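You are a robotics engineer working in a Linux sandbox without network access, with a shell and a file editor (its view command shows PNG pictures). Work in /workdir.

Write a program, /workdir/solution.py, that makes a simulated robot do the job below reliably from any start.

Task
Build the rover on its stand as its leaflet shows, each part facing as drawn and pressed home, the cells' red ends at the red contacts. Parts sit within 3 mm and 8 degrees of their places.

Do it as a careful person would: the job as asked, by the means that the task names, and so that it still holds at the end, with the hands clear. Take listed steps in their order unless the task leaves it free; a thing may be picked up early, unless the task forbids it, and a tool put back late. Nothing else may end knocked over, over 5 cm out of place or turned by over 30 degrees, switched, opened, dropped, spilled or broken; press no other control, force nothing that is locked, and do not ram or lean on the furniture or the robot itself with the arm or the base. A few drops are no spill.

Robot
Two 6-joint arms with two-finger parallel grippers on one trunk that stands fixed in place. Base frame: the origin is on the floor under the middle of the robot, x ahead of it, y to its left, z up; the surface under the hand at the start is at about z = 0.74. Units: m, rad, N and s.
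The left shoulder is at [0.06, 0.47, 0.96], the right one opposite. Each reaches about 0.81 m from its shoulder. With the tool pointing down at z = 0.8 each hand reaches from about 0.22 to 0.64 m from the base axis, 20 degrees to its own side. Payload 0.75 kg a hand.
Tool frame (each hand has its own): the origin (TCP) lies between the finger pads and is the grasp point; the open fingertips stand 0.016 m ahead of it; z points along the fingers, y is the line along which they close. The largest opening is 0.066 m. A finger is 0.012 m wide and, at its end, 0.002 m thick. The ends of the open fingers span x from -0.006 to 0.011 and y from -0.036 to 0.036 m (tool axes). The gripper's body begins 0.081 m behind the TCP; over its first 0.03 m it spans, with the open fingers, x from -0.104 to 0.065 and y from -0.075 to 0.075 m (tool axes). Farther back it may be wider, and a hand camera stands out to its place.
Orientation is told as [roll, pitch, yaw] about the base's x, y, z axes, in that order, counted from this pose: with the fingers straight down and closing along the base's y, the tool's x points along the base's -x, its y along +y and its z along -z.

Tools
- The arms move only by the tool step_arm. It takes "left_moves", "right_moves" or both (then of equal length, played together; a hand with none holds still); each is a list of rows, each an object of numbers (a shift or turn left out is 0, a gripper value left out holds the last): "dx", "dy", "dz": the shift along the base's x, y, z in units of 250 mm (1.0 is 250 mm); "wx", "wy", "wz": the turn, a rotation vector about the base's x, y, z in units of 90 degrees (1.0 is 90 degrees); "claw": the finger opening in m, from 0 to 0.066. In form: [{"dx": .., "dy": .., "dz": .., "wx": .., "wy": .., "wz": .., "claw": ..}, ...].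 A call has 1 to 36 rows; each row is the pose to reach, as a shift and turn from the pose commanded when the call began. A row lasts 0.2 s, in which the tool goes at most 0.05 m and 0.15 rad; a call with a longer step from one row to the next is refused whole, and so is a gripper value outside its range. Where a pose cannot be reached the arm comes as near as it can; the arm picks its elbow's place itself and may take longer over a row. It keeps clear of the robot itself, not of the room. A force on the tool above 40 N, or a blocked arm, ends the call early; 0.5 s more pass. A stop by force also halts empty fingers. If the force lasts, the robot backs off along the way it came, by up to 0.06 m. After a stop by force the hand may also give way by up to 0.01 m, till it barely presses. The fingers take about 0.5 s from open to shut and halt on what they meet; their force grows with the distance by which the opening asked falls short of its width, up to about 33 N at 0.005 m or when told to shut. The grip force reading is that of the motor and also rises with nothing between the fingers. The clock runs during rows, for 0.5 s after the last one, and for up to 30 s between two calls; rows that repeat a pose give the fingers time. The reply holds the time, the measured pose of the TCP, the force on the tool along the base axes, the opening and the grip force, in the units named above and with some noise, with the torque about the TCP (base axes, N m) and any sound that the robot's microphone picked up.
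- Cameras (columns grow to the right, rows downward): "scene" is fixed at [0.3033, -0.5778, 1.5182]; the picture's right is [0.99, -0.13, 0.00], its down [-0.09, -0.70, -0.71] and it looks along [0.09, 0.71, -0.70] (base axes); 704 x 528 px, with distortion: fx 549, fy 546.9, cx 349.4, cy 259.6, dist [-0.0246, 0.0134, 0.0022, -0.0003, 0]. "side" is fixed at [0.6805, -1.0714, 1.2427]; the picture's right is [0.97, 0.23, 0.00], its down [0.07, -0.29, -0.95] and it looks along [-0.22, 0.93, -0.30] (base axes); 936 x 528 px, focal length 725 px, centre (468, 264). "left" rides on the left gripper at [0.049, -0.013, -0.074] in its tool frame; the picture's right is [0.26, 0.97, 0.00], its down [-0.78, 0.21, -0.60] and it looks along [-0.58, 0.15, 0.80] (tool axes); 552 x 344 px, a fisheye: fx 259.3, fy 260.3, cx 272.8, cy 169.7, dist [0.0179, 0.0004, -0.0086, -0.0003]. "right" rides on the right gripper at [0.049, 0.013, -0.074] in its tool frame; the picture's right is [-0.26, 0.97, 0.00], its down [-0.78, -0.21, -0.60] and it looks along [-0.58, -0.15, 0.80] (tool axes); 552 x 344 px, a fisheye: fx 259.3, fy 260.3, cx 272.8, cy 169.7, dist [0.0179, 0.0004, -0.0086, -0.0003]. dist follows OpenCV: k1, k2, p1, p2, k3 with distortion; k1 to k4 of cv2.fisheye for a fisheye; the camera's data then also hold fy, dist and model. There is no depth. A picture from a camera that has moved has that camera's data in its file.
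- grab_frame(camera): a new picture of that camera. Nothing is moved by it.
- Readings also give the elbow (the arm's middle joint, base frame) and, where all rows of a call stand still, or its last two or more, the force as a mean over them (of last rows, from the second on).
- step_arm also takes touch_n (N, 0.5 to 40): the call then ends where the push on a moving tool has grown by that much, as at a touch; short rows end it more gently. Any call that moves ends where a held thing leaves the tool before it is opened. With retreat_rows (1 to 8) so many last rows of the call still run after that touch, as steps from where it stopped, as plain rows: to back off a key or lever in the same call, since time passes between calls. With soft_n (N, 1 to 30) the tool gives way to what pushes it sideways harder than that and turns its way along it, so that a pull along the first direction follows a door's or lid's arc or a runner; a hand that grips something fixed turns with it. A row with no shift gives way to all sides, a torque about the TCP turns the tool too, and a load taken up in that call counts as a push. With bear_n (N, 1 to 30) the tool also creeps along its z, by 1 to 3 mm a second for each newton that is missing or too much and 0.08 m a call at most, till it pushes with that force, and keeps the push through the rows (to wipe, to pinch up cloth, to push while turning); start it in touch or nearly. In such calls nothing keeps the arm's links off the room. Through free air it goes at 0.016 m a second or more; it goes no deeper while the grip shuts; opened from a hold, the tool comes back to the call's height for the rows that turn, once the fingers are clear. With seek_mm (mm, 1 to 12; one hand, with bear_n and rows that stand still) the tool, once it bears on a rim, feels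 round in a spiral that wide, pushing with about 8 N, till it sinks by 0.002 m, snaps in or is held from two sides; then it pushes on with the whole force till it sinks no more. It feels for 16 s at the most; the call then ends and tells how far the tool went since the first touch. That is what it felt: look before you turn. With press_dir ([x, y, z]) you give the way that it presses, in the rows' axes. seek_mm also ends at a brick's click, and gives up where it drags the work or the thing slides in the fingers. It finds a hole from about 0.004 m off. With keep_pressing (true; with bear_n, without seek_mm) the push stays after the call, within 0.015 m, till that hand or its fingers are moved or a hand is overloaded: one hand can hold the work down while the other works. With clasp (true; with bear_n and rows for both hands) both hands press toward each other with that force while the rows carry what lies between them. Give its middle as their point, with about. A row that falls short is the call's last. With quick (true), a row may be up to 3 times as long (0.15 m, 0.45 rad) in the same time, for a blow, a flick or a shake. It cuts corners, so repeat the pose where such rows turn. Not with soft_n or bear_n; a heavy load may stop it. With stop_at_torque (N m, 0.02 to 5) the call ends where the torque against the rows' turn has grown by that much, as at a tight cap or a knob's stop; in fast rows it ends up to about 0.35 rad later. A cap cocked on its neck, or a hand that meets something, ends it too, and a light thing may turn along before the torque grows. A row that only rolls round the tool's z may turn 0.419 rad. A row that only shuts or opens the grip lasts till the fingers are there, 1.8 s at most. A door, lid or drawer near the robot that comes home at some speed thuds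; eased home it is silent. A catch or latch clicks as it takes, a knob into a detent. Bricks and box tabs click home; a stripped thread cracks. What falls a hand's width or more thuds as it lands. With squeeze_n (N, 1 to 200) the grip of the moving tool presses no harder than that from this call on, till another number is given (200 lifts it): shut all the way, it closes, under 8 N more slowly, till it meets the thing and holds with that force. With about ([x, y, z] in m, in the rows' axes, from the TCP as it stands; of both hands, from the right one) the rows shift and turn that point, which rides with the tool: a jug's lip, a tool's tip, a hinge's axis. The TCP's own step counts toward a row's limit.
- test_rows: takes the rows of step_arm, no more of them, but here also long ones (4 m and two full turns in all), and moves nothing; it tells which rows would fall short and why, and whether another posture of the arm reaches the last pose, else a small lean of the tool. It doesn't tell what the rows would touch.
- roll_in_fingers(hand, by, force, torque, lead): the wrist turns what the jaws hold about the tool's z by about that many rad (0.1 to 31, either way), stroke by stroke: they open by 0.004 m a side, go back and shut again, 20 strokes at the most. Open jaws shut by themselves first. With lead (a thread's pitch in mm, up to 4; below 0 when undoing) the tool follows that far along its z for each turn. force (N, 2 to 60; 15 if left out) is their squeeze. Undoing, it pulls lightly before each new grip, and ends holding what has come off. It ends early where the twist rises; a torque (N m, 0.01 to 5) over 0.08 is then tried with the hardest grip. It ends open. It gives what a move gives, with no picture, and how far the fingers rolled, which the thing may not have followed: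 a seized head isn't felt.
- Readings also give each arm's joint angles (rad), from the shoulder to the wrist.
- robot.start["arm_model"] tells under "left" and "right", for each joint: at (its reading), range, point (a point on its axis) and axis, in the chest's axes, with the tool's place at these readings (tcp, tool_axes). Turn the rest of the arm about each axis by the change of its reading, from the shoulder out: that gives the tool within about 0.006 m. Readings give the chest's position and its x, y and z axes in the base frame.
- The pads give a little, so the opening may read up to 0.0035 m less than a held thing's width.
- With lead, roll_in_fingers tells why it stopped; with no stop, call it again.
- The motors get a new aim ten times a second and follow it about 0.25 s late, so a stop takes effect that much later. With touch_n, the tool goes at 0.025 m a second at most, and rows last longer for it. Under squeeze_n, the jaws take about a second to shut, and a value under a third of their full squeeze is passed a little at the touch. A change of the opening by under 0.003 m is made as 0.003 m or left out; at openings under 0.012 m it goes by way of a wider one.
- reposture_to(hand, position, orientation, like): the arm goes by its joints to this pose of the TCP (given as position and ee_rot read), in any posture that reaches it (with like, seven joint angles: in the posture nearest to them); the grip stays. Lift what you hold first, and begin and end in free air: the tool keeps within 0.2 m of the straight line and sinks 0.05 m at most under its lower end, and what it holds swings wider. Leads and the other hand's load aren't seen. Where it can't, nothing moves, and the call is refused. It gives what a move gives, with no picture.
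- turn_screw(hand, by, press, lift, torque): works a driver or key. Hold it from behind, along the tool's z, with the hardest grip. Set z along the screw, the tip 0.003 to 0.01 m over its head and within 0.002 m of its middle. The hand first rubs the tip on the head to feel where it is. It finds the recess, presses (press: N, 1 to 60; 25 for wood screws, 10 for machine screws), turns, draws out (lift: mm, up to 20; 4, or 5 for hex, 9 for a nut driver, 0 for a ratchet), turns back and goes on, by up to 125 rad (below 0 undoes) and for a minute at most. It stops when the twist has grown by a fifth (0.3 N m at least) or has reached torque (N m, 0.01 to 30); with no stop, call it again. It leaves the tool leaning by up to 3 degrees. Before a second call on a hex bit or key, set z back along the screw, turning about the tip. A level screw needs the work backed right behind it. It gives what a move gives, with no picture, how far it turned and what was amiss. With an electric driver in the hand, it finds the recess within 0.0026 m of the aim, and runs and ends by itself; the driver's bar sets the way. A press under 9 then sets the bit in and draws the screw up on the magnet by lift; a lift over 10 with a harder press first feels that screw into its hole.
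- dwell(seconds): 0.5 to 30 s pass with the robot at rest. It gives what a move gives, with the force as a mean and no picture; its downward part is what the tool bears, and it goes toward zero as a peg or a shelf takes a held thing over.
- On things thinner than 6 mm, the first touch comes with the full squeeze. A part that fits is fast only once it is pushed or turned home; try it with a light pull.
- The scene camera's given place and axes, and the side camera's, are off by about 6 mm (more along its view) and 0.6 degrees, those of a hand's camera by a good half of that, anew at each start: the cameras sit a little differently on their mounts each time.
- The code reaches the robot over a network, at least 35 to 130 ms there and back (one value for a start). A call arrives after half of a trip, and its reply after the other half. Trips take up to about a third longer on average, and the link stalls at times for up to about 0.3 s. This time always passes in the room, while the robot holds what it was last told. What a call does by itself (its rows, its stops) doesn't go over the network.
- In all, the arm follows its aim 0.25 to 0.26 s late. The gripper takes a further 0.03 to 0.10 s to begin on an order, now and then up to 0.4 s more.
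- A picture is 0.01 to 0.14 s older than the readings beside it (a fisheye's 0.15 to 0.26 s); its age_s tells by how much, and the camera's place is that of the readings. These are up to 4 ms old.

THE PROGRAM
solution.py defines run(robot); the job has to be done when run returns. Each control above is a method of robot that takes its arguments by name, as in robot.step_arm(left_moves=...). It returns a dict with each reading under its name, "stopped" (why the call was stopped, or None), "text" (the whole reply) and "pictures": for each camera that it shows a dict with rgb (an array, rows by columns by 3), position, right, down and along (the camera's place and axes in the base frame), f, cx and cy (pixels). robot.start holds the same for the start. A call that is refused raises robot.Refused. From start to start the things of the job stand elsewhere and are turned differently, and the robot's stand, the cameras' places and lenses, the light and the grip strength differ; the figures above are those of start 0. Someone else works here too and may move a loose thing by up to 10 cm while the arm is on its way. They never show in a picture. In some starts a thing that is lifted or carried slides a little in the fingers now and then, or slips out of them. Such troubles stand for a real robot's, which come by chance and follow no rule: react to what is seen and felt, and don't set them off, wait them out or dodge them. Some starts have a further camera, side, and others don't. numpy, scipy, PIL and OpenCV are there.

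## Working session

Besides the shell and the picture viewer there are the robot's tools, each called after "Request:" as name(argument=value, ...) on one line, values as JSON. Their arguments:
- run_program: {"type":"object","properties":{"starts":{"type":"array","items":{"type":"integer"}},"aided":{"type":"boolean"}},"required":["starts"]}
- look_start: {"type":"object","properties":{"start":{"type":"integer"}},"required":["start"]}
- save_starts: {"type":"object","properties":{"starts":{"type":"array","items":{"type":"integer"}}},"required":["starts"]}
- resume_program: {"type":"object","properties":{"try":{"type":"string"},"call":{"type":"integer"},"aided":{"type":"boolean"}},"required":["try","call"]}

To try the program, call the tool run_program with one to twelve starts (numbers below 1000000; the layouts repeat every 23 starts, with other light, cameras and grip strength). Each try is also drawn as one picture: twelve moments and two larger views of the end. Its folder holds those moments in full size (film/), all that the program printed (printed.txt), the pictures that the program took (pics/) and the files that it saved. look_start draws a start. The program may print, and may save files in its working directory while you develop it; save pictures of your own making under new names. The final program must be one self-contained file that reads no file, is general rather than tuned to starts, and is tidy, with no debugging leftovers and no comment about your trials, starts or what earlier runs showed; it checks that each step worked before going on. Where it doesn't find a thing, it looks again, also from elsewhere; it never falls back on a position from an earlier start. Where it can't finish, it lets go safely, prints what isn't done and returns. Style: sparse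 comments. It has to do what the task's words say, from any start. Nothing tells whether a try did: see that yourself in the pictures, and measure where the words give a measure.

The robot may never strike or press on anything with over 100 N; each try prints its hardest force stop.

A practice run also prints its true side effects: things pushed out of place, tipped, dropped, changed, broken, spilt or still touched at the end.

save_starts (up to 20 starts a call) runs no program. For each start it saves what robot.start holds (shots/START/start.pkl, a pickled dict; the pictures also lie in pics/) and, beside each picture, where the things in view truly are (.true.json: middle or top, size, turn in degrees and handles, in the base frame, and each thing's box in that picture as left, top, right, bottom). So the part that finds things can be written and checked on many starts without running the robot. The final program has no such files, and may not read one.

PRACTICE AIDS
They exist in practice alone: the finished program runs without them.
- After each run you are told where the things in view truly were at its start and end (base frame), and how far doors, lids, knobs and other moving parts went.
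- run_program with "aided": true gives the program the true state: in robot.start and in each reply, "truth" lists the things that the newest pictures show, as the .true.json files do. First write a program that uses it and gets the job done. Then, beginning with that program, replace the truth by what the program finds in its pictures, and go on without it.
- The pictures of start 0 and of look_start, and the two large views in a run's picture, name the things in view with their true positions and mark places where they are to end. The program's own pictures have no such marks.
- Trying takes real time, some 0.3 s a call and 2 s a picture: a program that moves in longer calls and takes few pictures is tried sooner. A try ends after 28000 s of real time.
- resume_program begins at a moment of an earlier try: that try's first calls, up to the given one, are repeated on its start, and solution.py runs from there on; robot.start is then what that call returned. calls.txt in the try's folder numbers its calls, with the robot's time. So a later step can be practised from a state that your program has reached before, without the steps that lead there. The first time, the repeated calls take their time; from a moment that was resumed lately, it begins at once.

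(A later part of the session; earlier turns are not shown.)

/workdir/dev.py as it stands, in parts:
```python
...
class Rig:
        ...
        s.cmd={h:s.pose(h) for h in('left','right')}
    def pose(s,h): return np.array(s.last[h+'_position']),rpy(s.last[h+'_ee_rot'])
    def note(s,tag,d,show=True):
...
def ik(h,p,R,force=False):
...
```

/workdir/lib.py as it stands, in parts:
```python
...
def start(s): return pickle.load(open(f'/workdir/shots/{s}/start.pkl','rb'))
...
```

View /workdir/tmp/a.png

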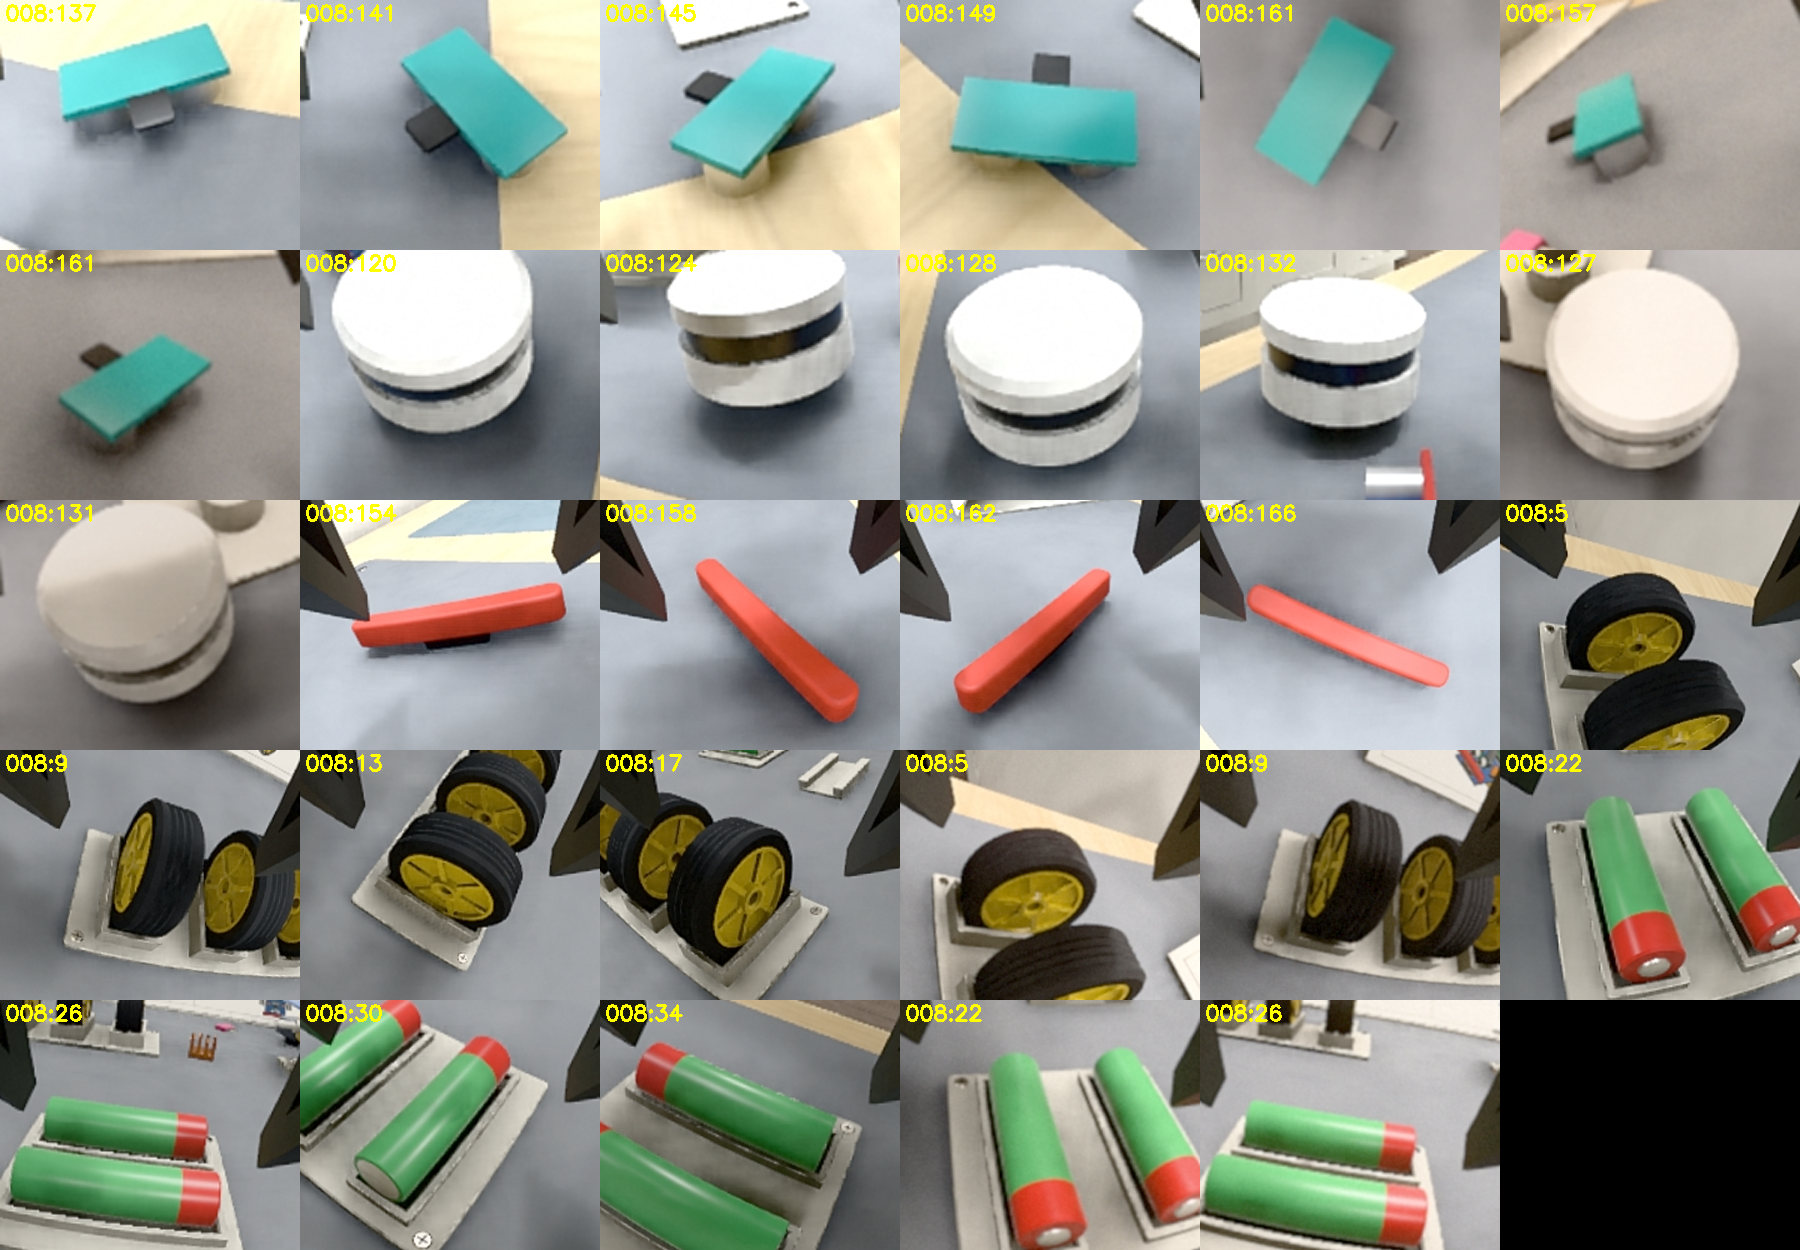

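```bash
cd /workdir
mkdir -p src; cat > src/a_geom.py <<'E'
import itertools

import cv2
import numpy as np
from scipy.optimize import least_squares
from scipy.spatial import ConvexHull, cKDTree
from scipy.spatial.transform import Rotation

# Lengths are in millimetres; a pose is a 4 x 4 matrix.
EX, EY, EZ = np.eye(3)
DEG = np.pi / 180


# ---------------------------------------------------------------- poses

def unit(v):
    v = np.asarray(v, float)
    return v / np.maximum(np.linalg.norm(v, axis=-1, keepdims=True), 1e-12)


def rot(vector):
    return cv2.Rodrigues(np.asarray(vector, float))[0]


def rotvec(R):
    return Rotation.from_matrix(R[:3, :3]).as_rotvec()


def pose(p=(0, 0, 0), R=None):
    T = np.eye(4)
    T[:3, 3] = p
    if R is not None:
        T[:3, :3] = R
    return T


def inv(T):
    return pose(-T[:3, :3].T @ T[:3, 3], T[:3, :3].T)


def apply(T, points):
    return np.asarray(points, float) @ T[:3, :3].T + T[:3, 3]


def shifted(T, by):
    return pose(T[:3, 3] + by, T[:3, :3])


def nudged(T, step):
    """T shifted by step[:3] and turned about its own origin by step[3:]."""
    return pose(T[:3, 3] + step[:3], rot(step[3:]) @ T[:3, :3])


def between(A, B):
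    """The step that nudges A to B."""
    return np.r_[B[:3, 3] - A[:3, 3], rotvec(B[:3, :3] @ A[:3, :3].T)]


def apart(A, B):
    step = between(A, B)
    return np.linalg.norm(step[:3]), np.linalg.norm(step[3:])


def swing(a, b):
    """The smallest rotation that takes direction a to b."""
    a, b = unit(a), unit(b)
    axis = np.cross(a, b)
    if np.linalg.norm(axis) < 1e-9:
        axis = np.cross(a, EX if abs(a[0]) < 0.9 else EY)
    return rot(unit(axis) * np.arccos(np.clip(a @ b, -1, 1)))


# ---------------------------------------------------------------- solids

def rectangle(hx, hy, corner=0.0):
    if not corner:
        return np.array([(hx, hy), (-hx, hy), (-hx, -hy), (hx, -hy)], float)
    a = np.linspace(0, np.pi / 2, 5)
    arc = np.c_[hx - corner + corner * np.cos(a), hy - corner + corner * np.sin(a)]
    return np.vstack([arc * s for s in ((1, 1), (-1, 1), (-1, -1), (1, -1))])


def circle(r):
    n = 12 if r < 3.2 else 20 if r < 12 else 32
    a = np.arange(n) * 2 * np.pi / n
    return np.c_[np.cos(a), np.sin(a)] * r * (1 + (np.pi / n) ** 2 / 3)


def loft(rings, at, axis):
    points = np.vstack([np.c_[ring + at, np.full(len(ring), h)] for ring, h in rings])
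    return points[:, {"z": [0, 1, 2], "y": [0, 2, 1], "x": [2, 0, 1]}[axis]]


def box(colour, at, half, span, wall=0.0, corner=0.0, axis="z"):
    """An upright block, or with a wall a socket; at and half are across the axis."""
    outer = loft([(rectangle(*half, corner), h) for h in span], at, axis)
    hole = loft([(rectangle(half[0] - wall, half[1] - wall), h) for h in span], at, axis) if wall else None
    return colour, outer, hole


def rod(colour, at, profile, bore=0.0, axis="z"):
    """A turned piece; profile lists (radius, height)."""
    outer = loft([(circle(r), h) for r, h in profile], at, axis)
    hole = loft([(circle(bore), h) for _, h in (profile[0], profile[-1])], at, axis) if bore else None
    return colour, outer, hole


def hull(points):
    """Planes of the convex hull, and its edges as (vertex, vertex, plane, plane)."""
    h = ConvexHull(points)
    planes, face = np.unique(np.round(h.equations, 4) + 0.0, axis=0, return_inverse=True)
    face = face.ravel()
    edges = [(*np.delete(h.simplices[i], k), face[i], face[j])
             for i in range(len(face)) for k, j in enumerate(h.neighbors[i])
             if i < j and planes[face[i], :3] @ planes[face[j], :3] < 0.9999]
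    return planes, np.array(edges)


class Shape:
    """Convex solids, some with a hole through them, and points along their edges."""

    def __init__(self, solids, spacing=1.0):
        self.solids, self.colours, rows, vertices = [], [], [], []
        for colour, outer, hole in solids:
            planes, bore = None, None
            for points in (outer, hole):
                if points is None:
                    continue
                found, edges = hull(points)
                base = sum(map(len, vertices))
                vertices.append(points)
                for i, j, a, b in edges:
                    n = max(1, int(np.linalg.norm(points[i] - points[j]) / spacing))
                    rows += [(base + i, base + j, (k + 0.5) / n, *found[a, :3], *found[b, :3], len(self.solids))
                             for k in range(n)]
                if points is outer:
                    planes = found
                else:
                    bore = found[np.abs(found[:, :3] @ unit(hole[len(hole) // 2] - hole[0])) < 0.5]
            self.solids.append((planes, bore, outer))
            self.colours.append(COLOUR_NAMES.index(colour))
        self.colours = np.array(self.colours)
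        self.centres = np.array([(v.min(0) + v.max(0)) / 2 for _, _, v in self.solids])
        self.radii = np.array([np.linalg.norm(v - c, axis=1).max() for (_, _, v), c in zip(self.solids, self.centres)])
        self.vertices = np.vstack(vertices)
        rows = np.array(rows)
        self.ends, self.share = rows[:, :2].astype(int), rows[:, 2:3]
        a, b = self.vertices[self.ends[:, 0]], self.vertices[self.ends[:, 1]]
        self.points, self.tangents = a + (b - a) * self.share, unit(b - a)
        self.normals = rows[:, 3:9].reshape(-1, 2, 3)
        self.owner = rows[:, 9].astype(int)
        self.sharp = (self.normals[:, 0] * self.normals[:, 1]).sum(1) < 0.7
        self.spacing = spacing
        self.lot = (np.arange(len(rows)) * 0.618034) % 1
        self.middle = (self.vertices.min(0) + self.vertices.max(0)) / 2
        self.radius = np.linalg.norm(self.vertices - self.middle, axis=1).max()

    def cast(self, origin, rays):
        """Depth, solid and normal of the first hit of each ray."""
        depth, which, normal = np.full(len(rays), np.inf), np.full(len(rays), -1), np.zeros((len(rays), 3))
        to = self.centres - origin
        along = to @ rays.T
        near = along > np.sqrt(np.maximum((to * to).sum(1) - self.radii ** 2, 0))[:, None] - 1e-6
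        near[(to * to).sum(1) < self.radii ** 2] = True
        for k in np.flatnonzero(near.any(1)):
            index = np.flatnonzero(near[k])
            planes, bore, _ = self.solids[k]
            t0, n0, t1, _ = self.chord(planes, origin, rays[index])
            if bore is not None:
                h0, _, h1, n1 = self.chord(bore, origin, rays[index])
                within = (h0 < t0) & (t0 < h1)
                t0 = np.where(within, h1, t0)
                n0[within] = -n1[within]
            hit = (t0 < t1) & (t0 > 0) & (t0 < depth[index])
            index = index[hit]
            depth[index], which[index], normal[index] = t0[hit], k, n0[hit]
        return depth, which, normal

    @staticmethod
    def chord(planes, origin, rays):
        slope = rays @ planes[:, :3].T
        slope[np.abs(slope) < 1e-9] = 1e-9
        t = -(planes[:, :3] @ origin + planes[:, 3]) / slope
        entry, leave = np.where(slope < 0, t, -np.inf), np.where(slope > 0, t, np.inf)
        i, j, row = entry.argmax(1), leave.argmin(1), np.arange(len(rays))
        return entry[row, i], planes[i, :3], leave[row, j], planes[j, :3]


def cast(bodies, origin, rays):
    """Depth, colour, normal and body of the first hit among (shape, pose) pairs."""
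    n = len(rays)
    depth, colour, normal, body = np.full(n, np.inf), np.full(n, -1), np.zeros((n, 3)), np.full(n, -1)
    for k, (shape, T) in enumerate(bodies):
        R = T[:3, :3]
        to = apply(T, shape.middle) - origin
        reach = to @ to - shape.radius ** 2
        index = np.flatnonzero(rays @ to > np.sqrt(reach)) if reach > 0 else np.arange(n)
        if not len(index):
            continue
        d, which, nrm = shape.cast((origin - T[:3, 3]) @ R, rays[index] @ R)
        hit = d < depth[index]
        index = index[hit]
        depth[index], colour[index], normal[index], body[index] = d[hit], shape.colours[which[hit]], nrm[hit] @ R.T, k
    return depth, colour, normal, body


E
cat > src/c_vis.py <<'E'
# ---------------------------------------------------------------- pictures

class Picture:
    """A camera picture; T is the camera's pose in whatever frame the caller works in."""

    def __init__(self, data):
        self.rgb = data["rgb"]
        self.focal = np.array([data["f"], data.get("fy", data["f"])])
        self.centre = np.array([data["cx"], data["cy"]])
        self.dist = np.array(data.get("dist", np.zeros(5)), float)
        self.fisheye = data.get("model") == "fisheye"
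        u, _, v = np.linalg.svd(np.array([data["right"], data["down"], data["along"]]).T)
        self.T = pose(np.array(data["position"]) * 1000, u @ v)
        self.size = np.array(self.rgb.shape[1::-1])
        self.smooth = cv2.GaussianBlur(self.rgb.astype(np.float32), (0, 0), 0.6)

    def project(self, points):
        x, y, z = ((np.atleast_2d(points) - self.T[:3, 3]) @ self.T[:3, :3]).T
        d = self.dist
        if self.fisheye:
            r = np.maximum(np.hypot(x, y), 1e-9)
            a = np.minimum(np.arctan2(r, z), 1.6)
            s = a * (1 + a * a * (d[0] + a * a * (d[1] + a * a * (d[2] + a * a * d[3])))) / r
            s = np.where(a < 1.3, s, 3 / r)
            return np.c_[x * s, y * s] * self.focal + self.centre
        x, y = np.clip(np.array([x, y]) / np.maximum(z, 1e-3), -1.5, 1.5)
        r2 = x * x + y * y
        s = 1 + r2 * (d[0] + r2 * (d[1] + r2 * d[4]))
        return np.c_[x * s + 2 * d[2] * x * y + d[3] * (r2 + 2 * x * x),
                     y * s + 2 * d[3] * x * y + d[2] * (r2 + 2 * y * y)] * self.focal + self.centre

    def rays(self, pixels):
        x, y = ((np.atleast_2d(pixels) - self.centre) / self.focal).T
        d = self.dist
        if self.fisheye:
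            r = np.maximum(np.hypot(x, y), 1e-9)
            a = r
            for _ in range(5):
                a = r / (1 + a * a * (d[0] + a * a * (d[1] + a * a * (d[2] + a * a * d[3]))))
            return np.c_[x * np.sin(a) / r, y * np.sin(a) / r, np.cos(a)] @ self.T[:3, :3].T
        u, v = x, y
        for _ in range(5):
            r2 = u * u + v * v
            s = 1 + r2 * (d[0] + r2 * (d[1] + r2 * d[4]))
            u, v = ((x - 2 * d[2] * u * v - d[3] * (r2 + 2 * u * u)) / s,
                    (y - 2 * d[3] * u * v - d[2] * (r2 + 2 * v * v)) / s)
        return unit(np.c_[u, v, np.ones_like(u)]) @ self.T[:3, :3].T

    def inside(self, pixels, margin=3):
        ok = ((pixels >= margin) & (pixels <= self.size - 1 - margin)).all(-1)
        if self.fisheye:
            ok &= np.linalg.norm(pixels - self.centre, axis=-1) < 0.485 * self.size[0] - margin
        return ok

    def on_plane(self, pixels, z):
        rays = self.rays(pixels)
        return self.T[:3, 3] + rays * ((z - self.T[2, 3]) / np.minimum(rays[:, 2], -1e-3))[:, None]


def sample(image, pixels):
    flat = pixels.reshape(-1, 2).astype(np.float32)
    padded = np.resize(flat, (len(flat) // 512 + 1, 512, 2))
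    values = cv2.remap(image, padded, None, cv2.INTER_LINEAR, borderMode=cv2.BORDER_REPLICATE)
    return values.reshape(-1, *image.shape[2:])[:len(flat)].reshape(*pixels.shape[:-1], *image.shape[2:])


class Outline:
    """The edge points of a body that a picture should show, with their matches in it."""

    def __init__(self, picture, shape, T, others=(), gap=3.0):
        self.picture = picture
        eye = picture.T[:3, 3]
        local = shape.points - apply(inv(T), eye)
        facing = (shape.normals * local[:, None]).sum(2) < 0
        reach = np.linalg.norm(local, axis=1)
        index = np.flatnonzero((shape.sharp | (facing[:, 0] != facing[:, 1]))
                               & (shape.lot * gap < shape.spacing * picture.focal[0] / reach))
        X = apply(T, shape.points[index])
        pixels = picture.project(X)
        along = picture.project(X + 0.1 * shape.tangents[index] @ T[:3, :3].T) - pixels
        keep = picture.inside(pixels) & (np.linalg.norm(along, axis=1) * reach[index] > 0.03 * picture.focal[0])
        index, pixels, across = index[keep], pixels[keep], unit(along[keep])[:, ::-1] * (1, -1)
        probes = pixels + np.array([-0.12, 0.12, -1.8, 1.8])[:, None, None] * across
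        hits = cast([(shape, T), *others], eye, picture.rays(probes.reshape(-1, 2)))
        depth, colour, normal, body = (h.reshape(4, len(index), *h.shape[1:]) for h in hits)
        depth = np.minimum(depth, 1e5)
        step = np.abs(depth[0] - depth[1]) > 1.5 + reach[index] * 0.005
        keep = ((np.abs(depth[:2].min(0) - reach[index]) < 0.5 + reach[index] * 0.006)
                & ((colour[0] != colour[1]) | step | ((normal[0] * normal[1]).sum(1) < 0.75))
                & ~(colour == COLOUR_NAMES.index("blind")).any(0))
        clean = [(colour[k] == colour[k + 2]) & (((normal[k] * normal[k + 2]).sum(1) > 0.5) | (body[k] < 0)) for k in (0, 1)]
        self.index, self.pixels, self.across = index[keep], pixels[keep], across[keep]
        self.points = shape.points[self.index]
        self.sides = colour[:2, keep].T
        self.upward = normal[:2, keep, 2].T
        self.clean = (clean[0] & clean[1])[keep]

    def match(self, width):
        """Looks across each edge point for the likeliest colour steps."""
        pace = 0.5 if width <= 4 else 1.0
        offsets = np.arange(-width - 3, width + 3.01, pace)
        grid = self.pixels[:, None] + offsets[None, :, None] * self.across[:, None]
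        along = (self.across[:, ::-1] * (1, -1))[:, None]
        profile = sum(sample(self.picture.smooth, grid + k * along) for k in (-1.2, 0, 1.2)) / 3
        k = int(1 / pace)
        slope = np.zeros_like(profile)
        slope[:, k:-k] = profile[:, 2 * k:] - profile[:, :-2 * k]
        size = np.linalg.norm(slope, axis=2)
        before, after = np.roll(size, 1, 1), np.roll(size, -1, 1)
        peak = (size > before) & (size >= after) & (np.abs(offsets) <= width)
        fine = offsets + pace * 0.5 * (before - after) / np.minimum(before + after - 2 * size, -1e-6)
        score = peak * self.plausible(grid, profile, slope, size, 2 * k)
        best = np.argsort(-score, 1)[:, :5]
        self.offsets, self.scores = np.take_along_axis(fine, best, 1), np.take_along_axis(score, best, 1)
        self.offsets[self.scores <= 0] = 0
        self.scores *= np.where(self.clean, 1, 0.3)[:, None]
        return self

    def plausible(self, grid, profile, slope, size, k):
        want = unit(COLOUR_RGB[self.sides[:, 1]] - COLOUR_RGB[self.sides[:, 0]])
        cosine = (slope * want[:, None]).sum(2) / (size + 1e-6)
        same = (self.sides[:, 0] == self.sides[:, 1]) | (self.sides < 0).any(1)
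        agree = np.where(same[:, None], 0.4, np.clip((cosine - 0.2) / 0.6, 0, 1))
        return agree * size ** 2 / (size ** 2 + 15 ** 2)

    def linear(self, T):
        """Where the points lie across their edges at pose T, and how that changes with a nudge."""
        X = apply(T, self.points)
        pixels = self.picture.project(X)
        gradient = np.stack([((self.picture.project(X + 0.01 * e) - pixels) * self.across).sum(1) * 100
                             for e in (EX, EY, EZ)], 1)
        return ((pixels - self.pixels) * self.across).sum(1), np.c_[gradient, np.cross(X - T[:3, 3], gradient)]

    def assign(self, now, sigma):
        """Weight and residual of each point, its matches weighed by how near they lie."""
        gaps = self.offsets - now[:, None]
        w = self.scores * np.exp(-0.5 * (gaps / sigma) ** 2)
        total = w.sum(1)
        return total / (total + 0.15), (w * gaps).sum(1) / (total + 1e-9)


def belief(shift, turn, R=np.eye(3)):
    """Information matrix for standard errors in mm and degrees along the axes R."""
    blocks = [R @ np.diag(1 / np.broadcast_to(s, 3) ** 2.0) @ R.T for s in (np.array(shift), np.array(turn) * DEG)]
    return np.block([[blocks[0], np.zeros((3, 3))], [np.zeros((3, 3)), blocks[1]]])


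def fit_edges(shape, T, views, prior, widths=(8, 4, 2), anchor=None, gap=3.0):
    """Fits a body's pose to (picture, other bodies) views; gives the pose, its information and the outlines."""
    anchor = T if anchor is None else anchor
    for width in widths:
        outlines = [Outline(p, shape, T, others, gap).match(width) for p, others in views]
        outlines = [o for o in outlines if len(o.index)]
        lines = [o.linear(T) for o in outlines]
        step, held, info = np.zeros(6), between(T, anchor), np.zeros((6, 6))
        for sigma in np.geomspace(width * 0.6, max(width * 0.15, 0.45), 8):
            info, pull = np.zeros((6, 6)), prior @ (held - step)
            for outline, (now, J) in zip(outlines, lines):
                w, r = outline.assign(now + J @ step, sigma)
                w = w / (1.0 + sigma ** 2)
                info, pull = info + (J.T * w) @ J, pull + J.T @ (w * r)
            step = step + np.linalg.solve(info + prior, pull)
        T = nudged(T, step)
        for outline, (now, J) in zip(outlines, lines):
            outline.weights, outline.residuals = outline.assign(now + J @ step, 0.7)
    return T, info, outlines


E
cat > models_dev.py <<'E'
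COLOURS = dict(blue=(25,95,175), black=(28,28,30), white=(205,200,185), red=(200,40,35), yellow=(185,160,20), green=(20,130,70),
  lime=(70,170,80), orange=(230,135,20), copper=(150,80,25), pink=(230,80,135), teal=(25,170,160), silver=(190,188,180), grey=(112,114,122),
  mat=(118,120,130), wood=(215,180,125), blind=(20,20,20))
COLOUR_NAMES = list(COLOURS)
COLOUR_RGB = np.array(list(COLOURS.values())+[(118,120,130)], float)
PS=dict(L=110,W=41,Z=57,TH=3,pf=-30.4,pr=45.1,py=22,pR=3,ps=83,pin=1.3,pz=89,lx=-58,ly=30.5,lR=6.3,lr=3.8,lz=65.3,mx=-55,mw=8.8,ml=7.3,mz=70.4,mt=2,
 rx=-81,rw=3.6,rl=7.3,rz=71.6,rt=2,bx=-104.3,bw=5.1,bl=17.5,bz=65.2,bt=2,sx=87,sR=11,sr=7.3,sz=78,af=-44.4,ar=59,az=43.3,aR=4.5,ac=46,aS=2.7,at=57,ay=61,
 h1=-9.6,h2=24.1,hw=12.3,hl=36.6,hz=58.5,fx=63.9,fy=-29,fw=3.3,fl=10.2,fz=63.9,ft=2,tw=6,ty=34.2,tt=1,tz=74,pw=5,pl=6,pyy=-27,cx=10.5,cw=1,cy=21,cl=3,cz=66,
 y0=-56.3,y1=-20.2,yy=37.7,yz=31,y2=35,y3=71,s0=-80.5,s1=97.3,sy=40,st=3,
 k0=-138.3,k1=-54.9,k2=119.2,k3=204.6,kt=3,cellx=-115,celly=160,wx=93,wy=171)
def span(c,x0,x1,y0,y1,z0,z1,**k): return box(c,((x0+x1)/2,(y0+y1)/2),(abs(x1-x0)/2,abs(y1-y0)/2),(z0,z1),**k)
def station(P):
    g=type('P',(),P); Z=g.Z
    S=[box('blue',(0,0),(g.L,g.W),(Z-g.TH,Z),corner=1.0)]
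    for x in (g.pf,g.pr):
        for y in (-g.py,g.py): S+=[rod('white',(x,y),[(g.pR,Z),(g.pR,g.ps)]),rod('white',(x,y),[(g.pin,g.ps),(g.pin,g.pz-2),(.5,g.pz)])]
    for y in (-g.ly,g.ly): S.append(rod('black',(g.lx,y),[(g.lR,Z),(g.lR,g.lz)],g.lr))
    S+=[box('black',(g.mx,0),(g.mw,g.ml),(Z,g.mz),g.mt),box('black',(g.rx,0),(g.rw,g.rl),(Z,g.rz),g.rt),box('black',(g.bx,0),(g.bw,g.bl),(Z,g.bz),g.bt),
        box('black',(g.fx,g.fy),(g.fw,g.fl),(Z,g.fz),g.ft),rod('black',(g.sx,0),[(g.sR,Z),(g.sR,g.sz)],g.sr)]
    for x in (g.h1,g.h2):
        S+=[box('black',(x,0),(g.hw,g.hl),(Z,g.hz)),box('black',(x,g.ty),(g.tw,g.tt),(g.hz,g.tz)),box('red',(x,-g.ty),(g.tw,g.tt),(g.hz,g.tz)),box('red',(x,g.pyy),(g.pw,g.pl),(g.hz,g.hz+.3))]
        S+=[box('black',(x+a*g.cx,b*g.cy),(g.cw,g.cl),(g.hz,g.cz)) for a in(-1,1) for b in(-1,1)]
    for s in (-1,1):
        S+=[span('yellow',g.y0,g.y1,s*g.yy,s*18,g.yz,Z-g.TH),span('yellow',g.y2,g.y3,s*g.yy,s*18,g.yz,Z-g.TH)]
        for x in (g.af,g.ar): S+=[rod('white',(x,g.az),[(g.aR,s*g.yy),(g.aR,s*g.ac)],axis='y'),rod('white',(x,g.az),[(g.aS,s*g.ac),(g.aS,s*g.at),(1.2,s*g.ay)],axis='y')]
    S+=[span('white',g.s0,g.s1,-g.sy,g.sy,0,g.st),span('white',g.k0,g.k1,g.k2,g.k3,0,g.kt)]
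    for x in (g.cellx,g.cellx+40):
        S+=[rod('red',(x,13),[(9,g.celly-32.5),(9,g.celly-20)],axis='y'),rod('lime',(x,13),[(9,g.celly-20),(9,g.celly+32.5)],axis='y')]
    for k in range(4):
        y=g.wy+46*k; S+=[rod('black',(g.wx,31),[(26,y-9),(27,y-7),(27,y+7),(26,y+9)],20,axis='y'),rod('yellow',(g.wx,31),[(20,y-8),(20,y+8)],2.5,axis='y')]
    return S
E
cat > vdev.py <<'E'
import pickle,json,time,sys
exec(open('/workdir/src/a_geom.py').read()); exec(open('/workdir/models_dev.py').read()); exec(open('/workdir/src/c_vis.py').read())
np.set_printoptions(precision=2,suppress=True,linewidth=160)
def load(run): return pickle.load(open(f'/workdir/runs/{run}/log.pkl','rb'))
def overlay(p,outlines,sc=3,box=None,g=.6):
    im=cv2.resize((255*(p.rgb/255.)**g).astype(np.uint8),None,fx=sc,fy=sc,interpolation=cv2.INTER_CUBIC)
    for o in outlines:
        w=getattr(o,'weights',np.ones(len(o.pixels)))
        for (u,v),a in zip(o.pixels,w): cv2.circle(im,(int(((u+.5)*sc-.5)*16),int(((v+.5)*sc-.5)*16)),14,(0,255,0) if a>.4 else (255,0,255),-1,cv2.LINE_AA,4)
    if box is not None: im=im[int(box[1]*sc):int(box[3]*sc),int(box[0]*sc):int(box[2]*sc)]
    return im
def sheet(ims,nc,out='/workdir/tmp/a.png'):
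    H=max(i.shape[0] for i in ims); W=max(i.shape[1] for i in ims)
    ims=[np.pad(i,((0,H-i.shape[0]),(0,W-i.shape[1]),(0,0))) for i in ims]
    while len(ims)%nc: ims.append(ims[0]*0)
    cv2.imwrite(out,np.vstack([np.hstack(ims[i:i+nc]) for i in range(0,len(ims),nc)])[...,::-1])
E
cat > tmp/t1.py <<'E'
exec(open('/workdir/vdev.py').read())
L=load('007_start4'); t=time.time(); S=Shape(station(PS)); print(time.time()-t,len(S.points))
ims=[]
for i,d in {67:[2.6,-10.1,6.7,.7,4.3,-7.7],29:[2.3,-1.7,6.3,2,6.9,-5]}.items():
    p=Picture(L[i]['pictures']['right']); p.T=nudged(p.T,np.r_[d[:3],np.array(d[3:])*DEG])
    t=time.time(); T,info,os=fit_edges(S,pose([411.8,-71,740]),[(p,[])],belief(5,3),(4,2,2)); print(time.time()-t,between(pose([411.8,-71,740]),T),os[0].weights.mean())
    ims.append(overlay(p,os,box=(0,0,400,270),sc=4))
sheet(ims,1)
E
python3 tmp/t1.py
```

```text
0.17830681800842285 27128
0.13262557983398438 [-0.01  0.4   0.22  0.01  0.   -0.  ] 0.37206726629950737
0.14629316329956055 [ 0.1   0.08  0.   -0.    0.    0.  ] 0.4084497899665316
```

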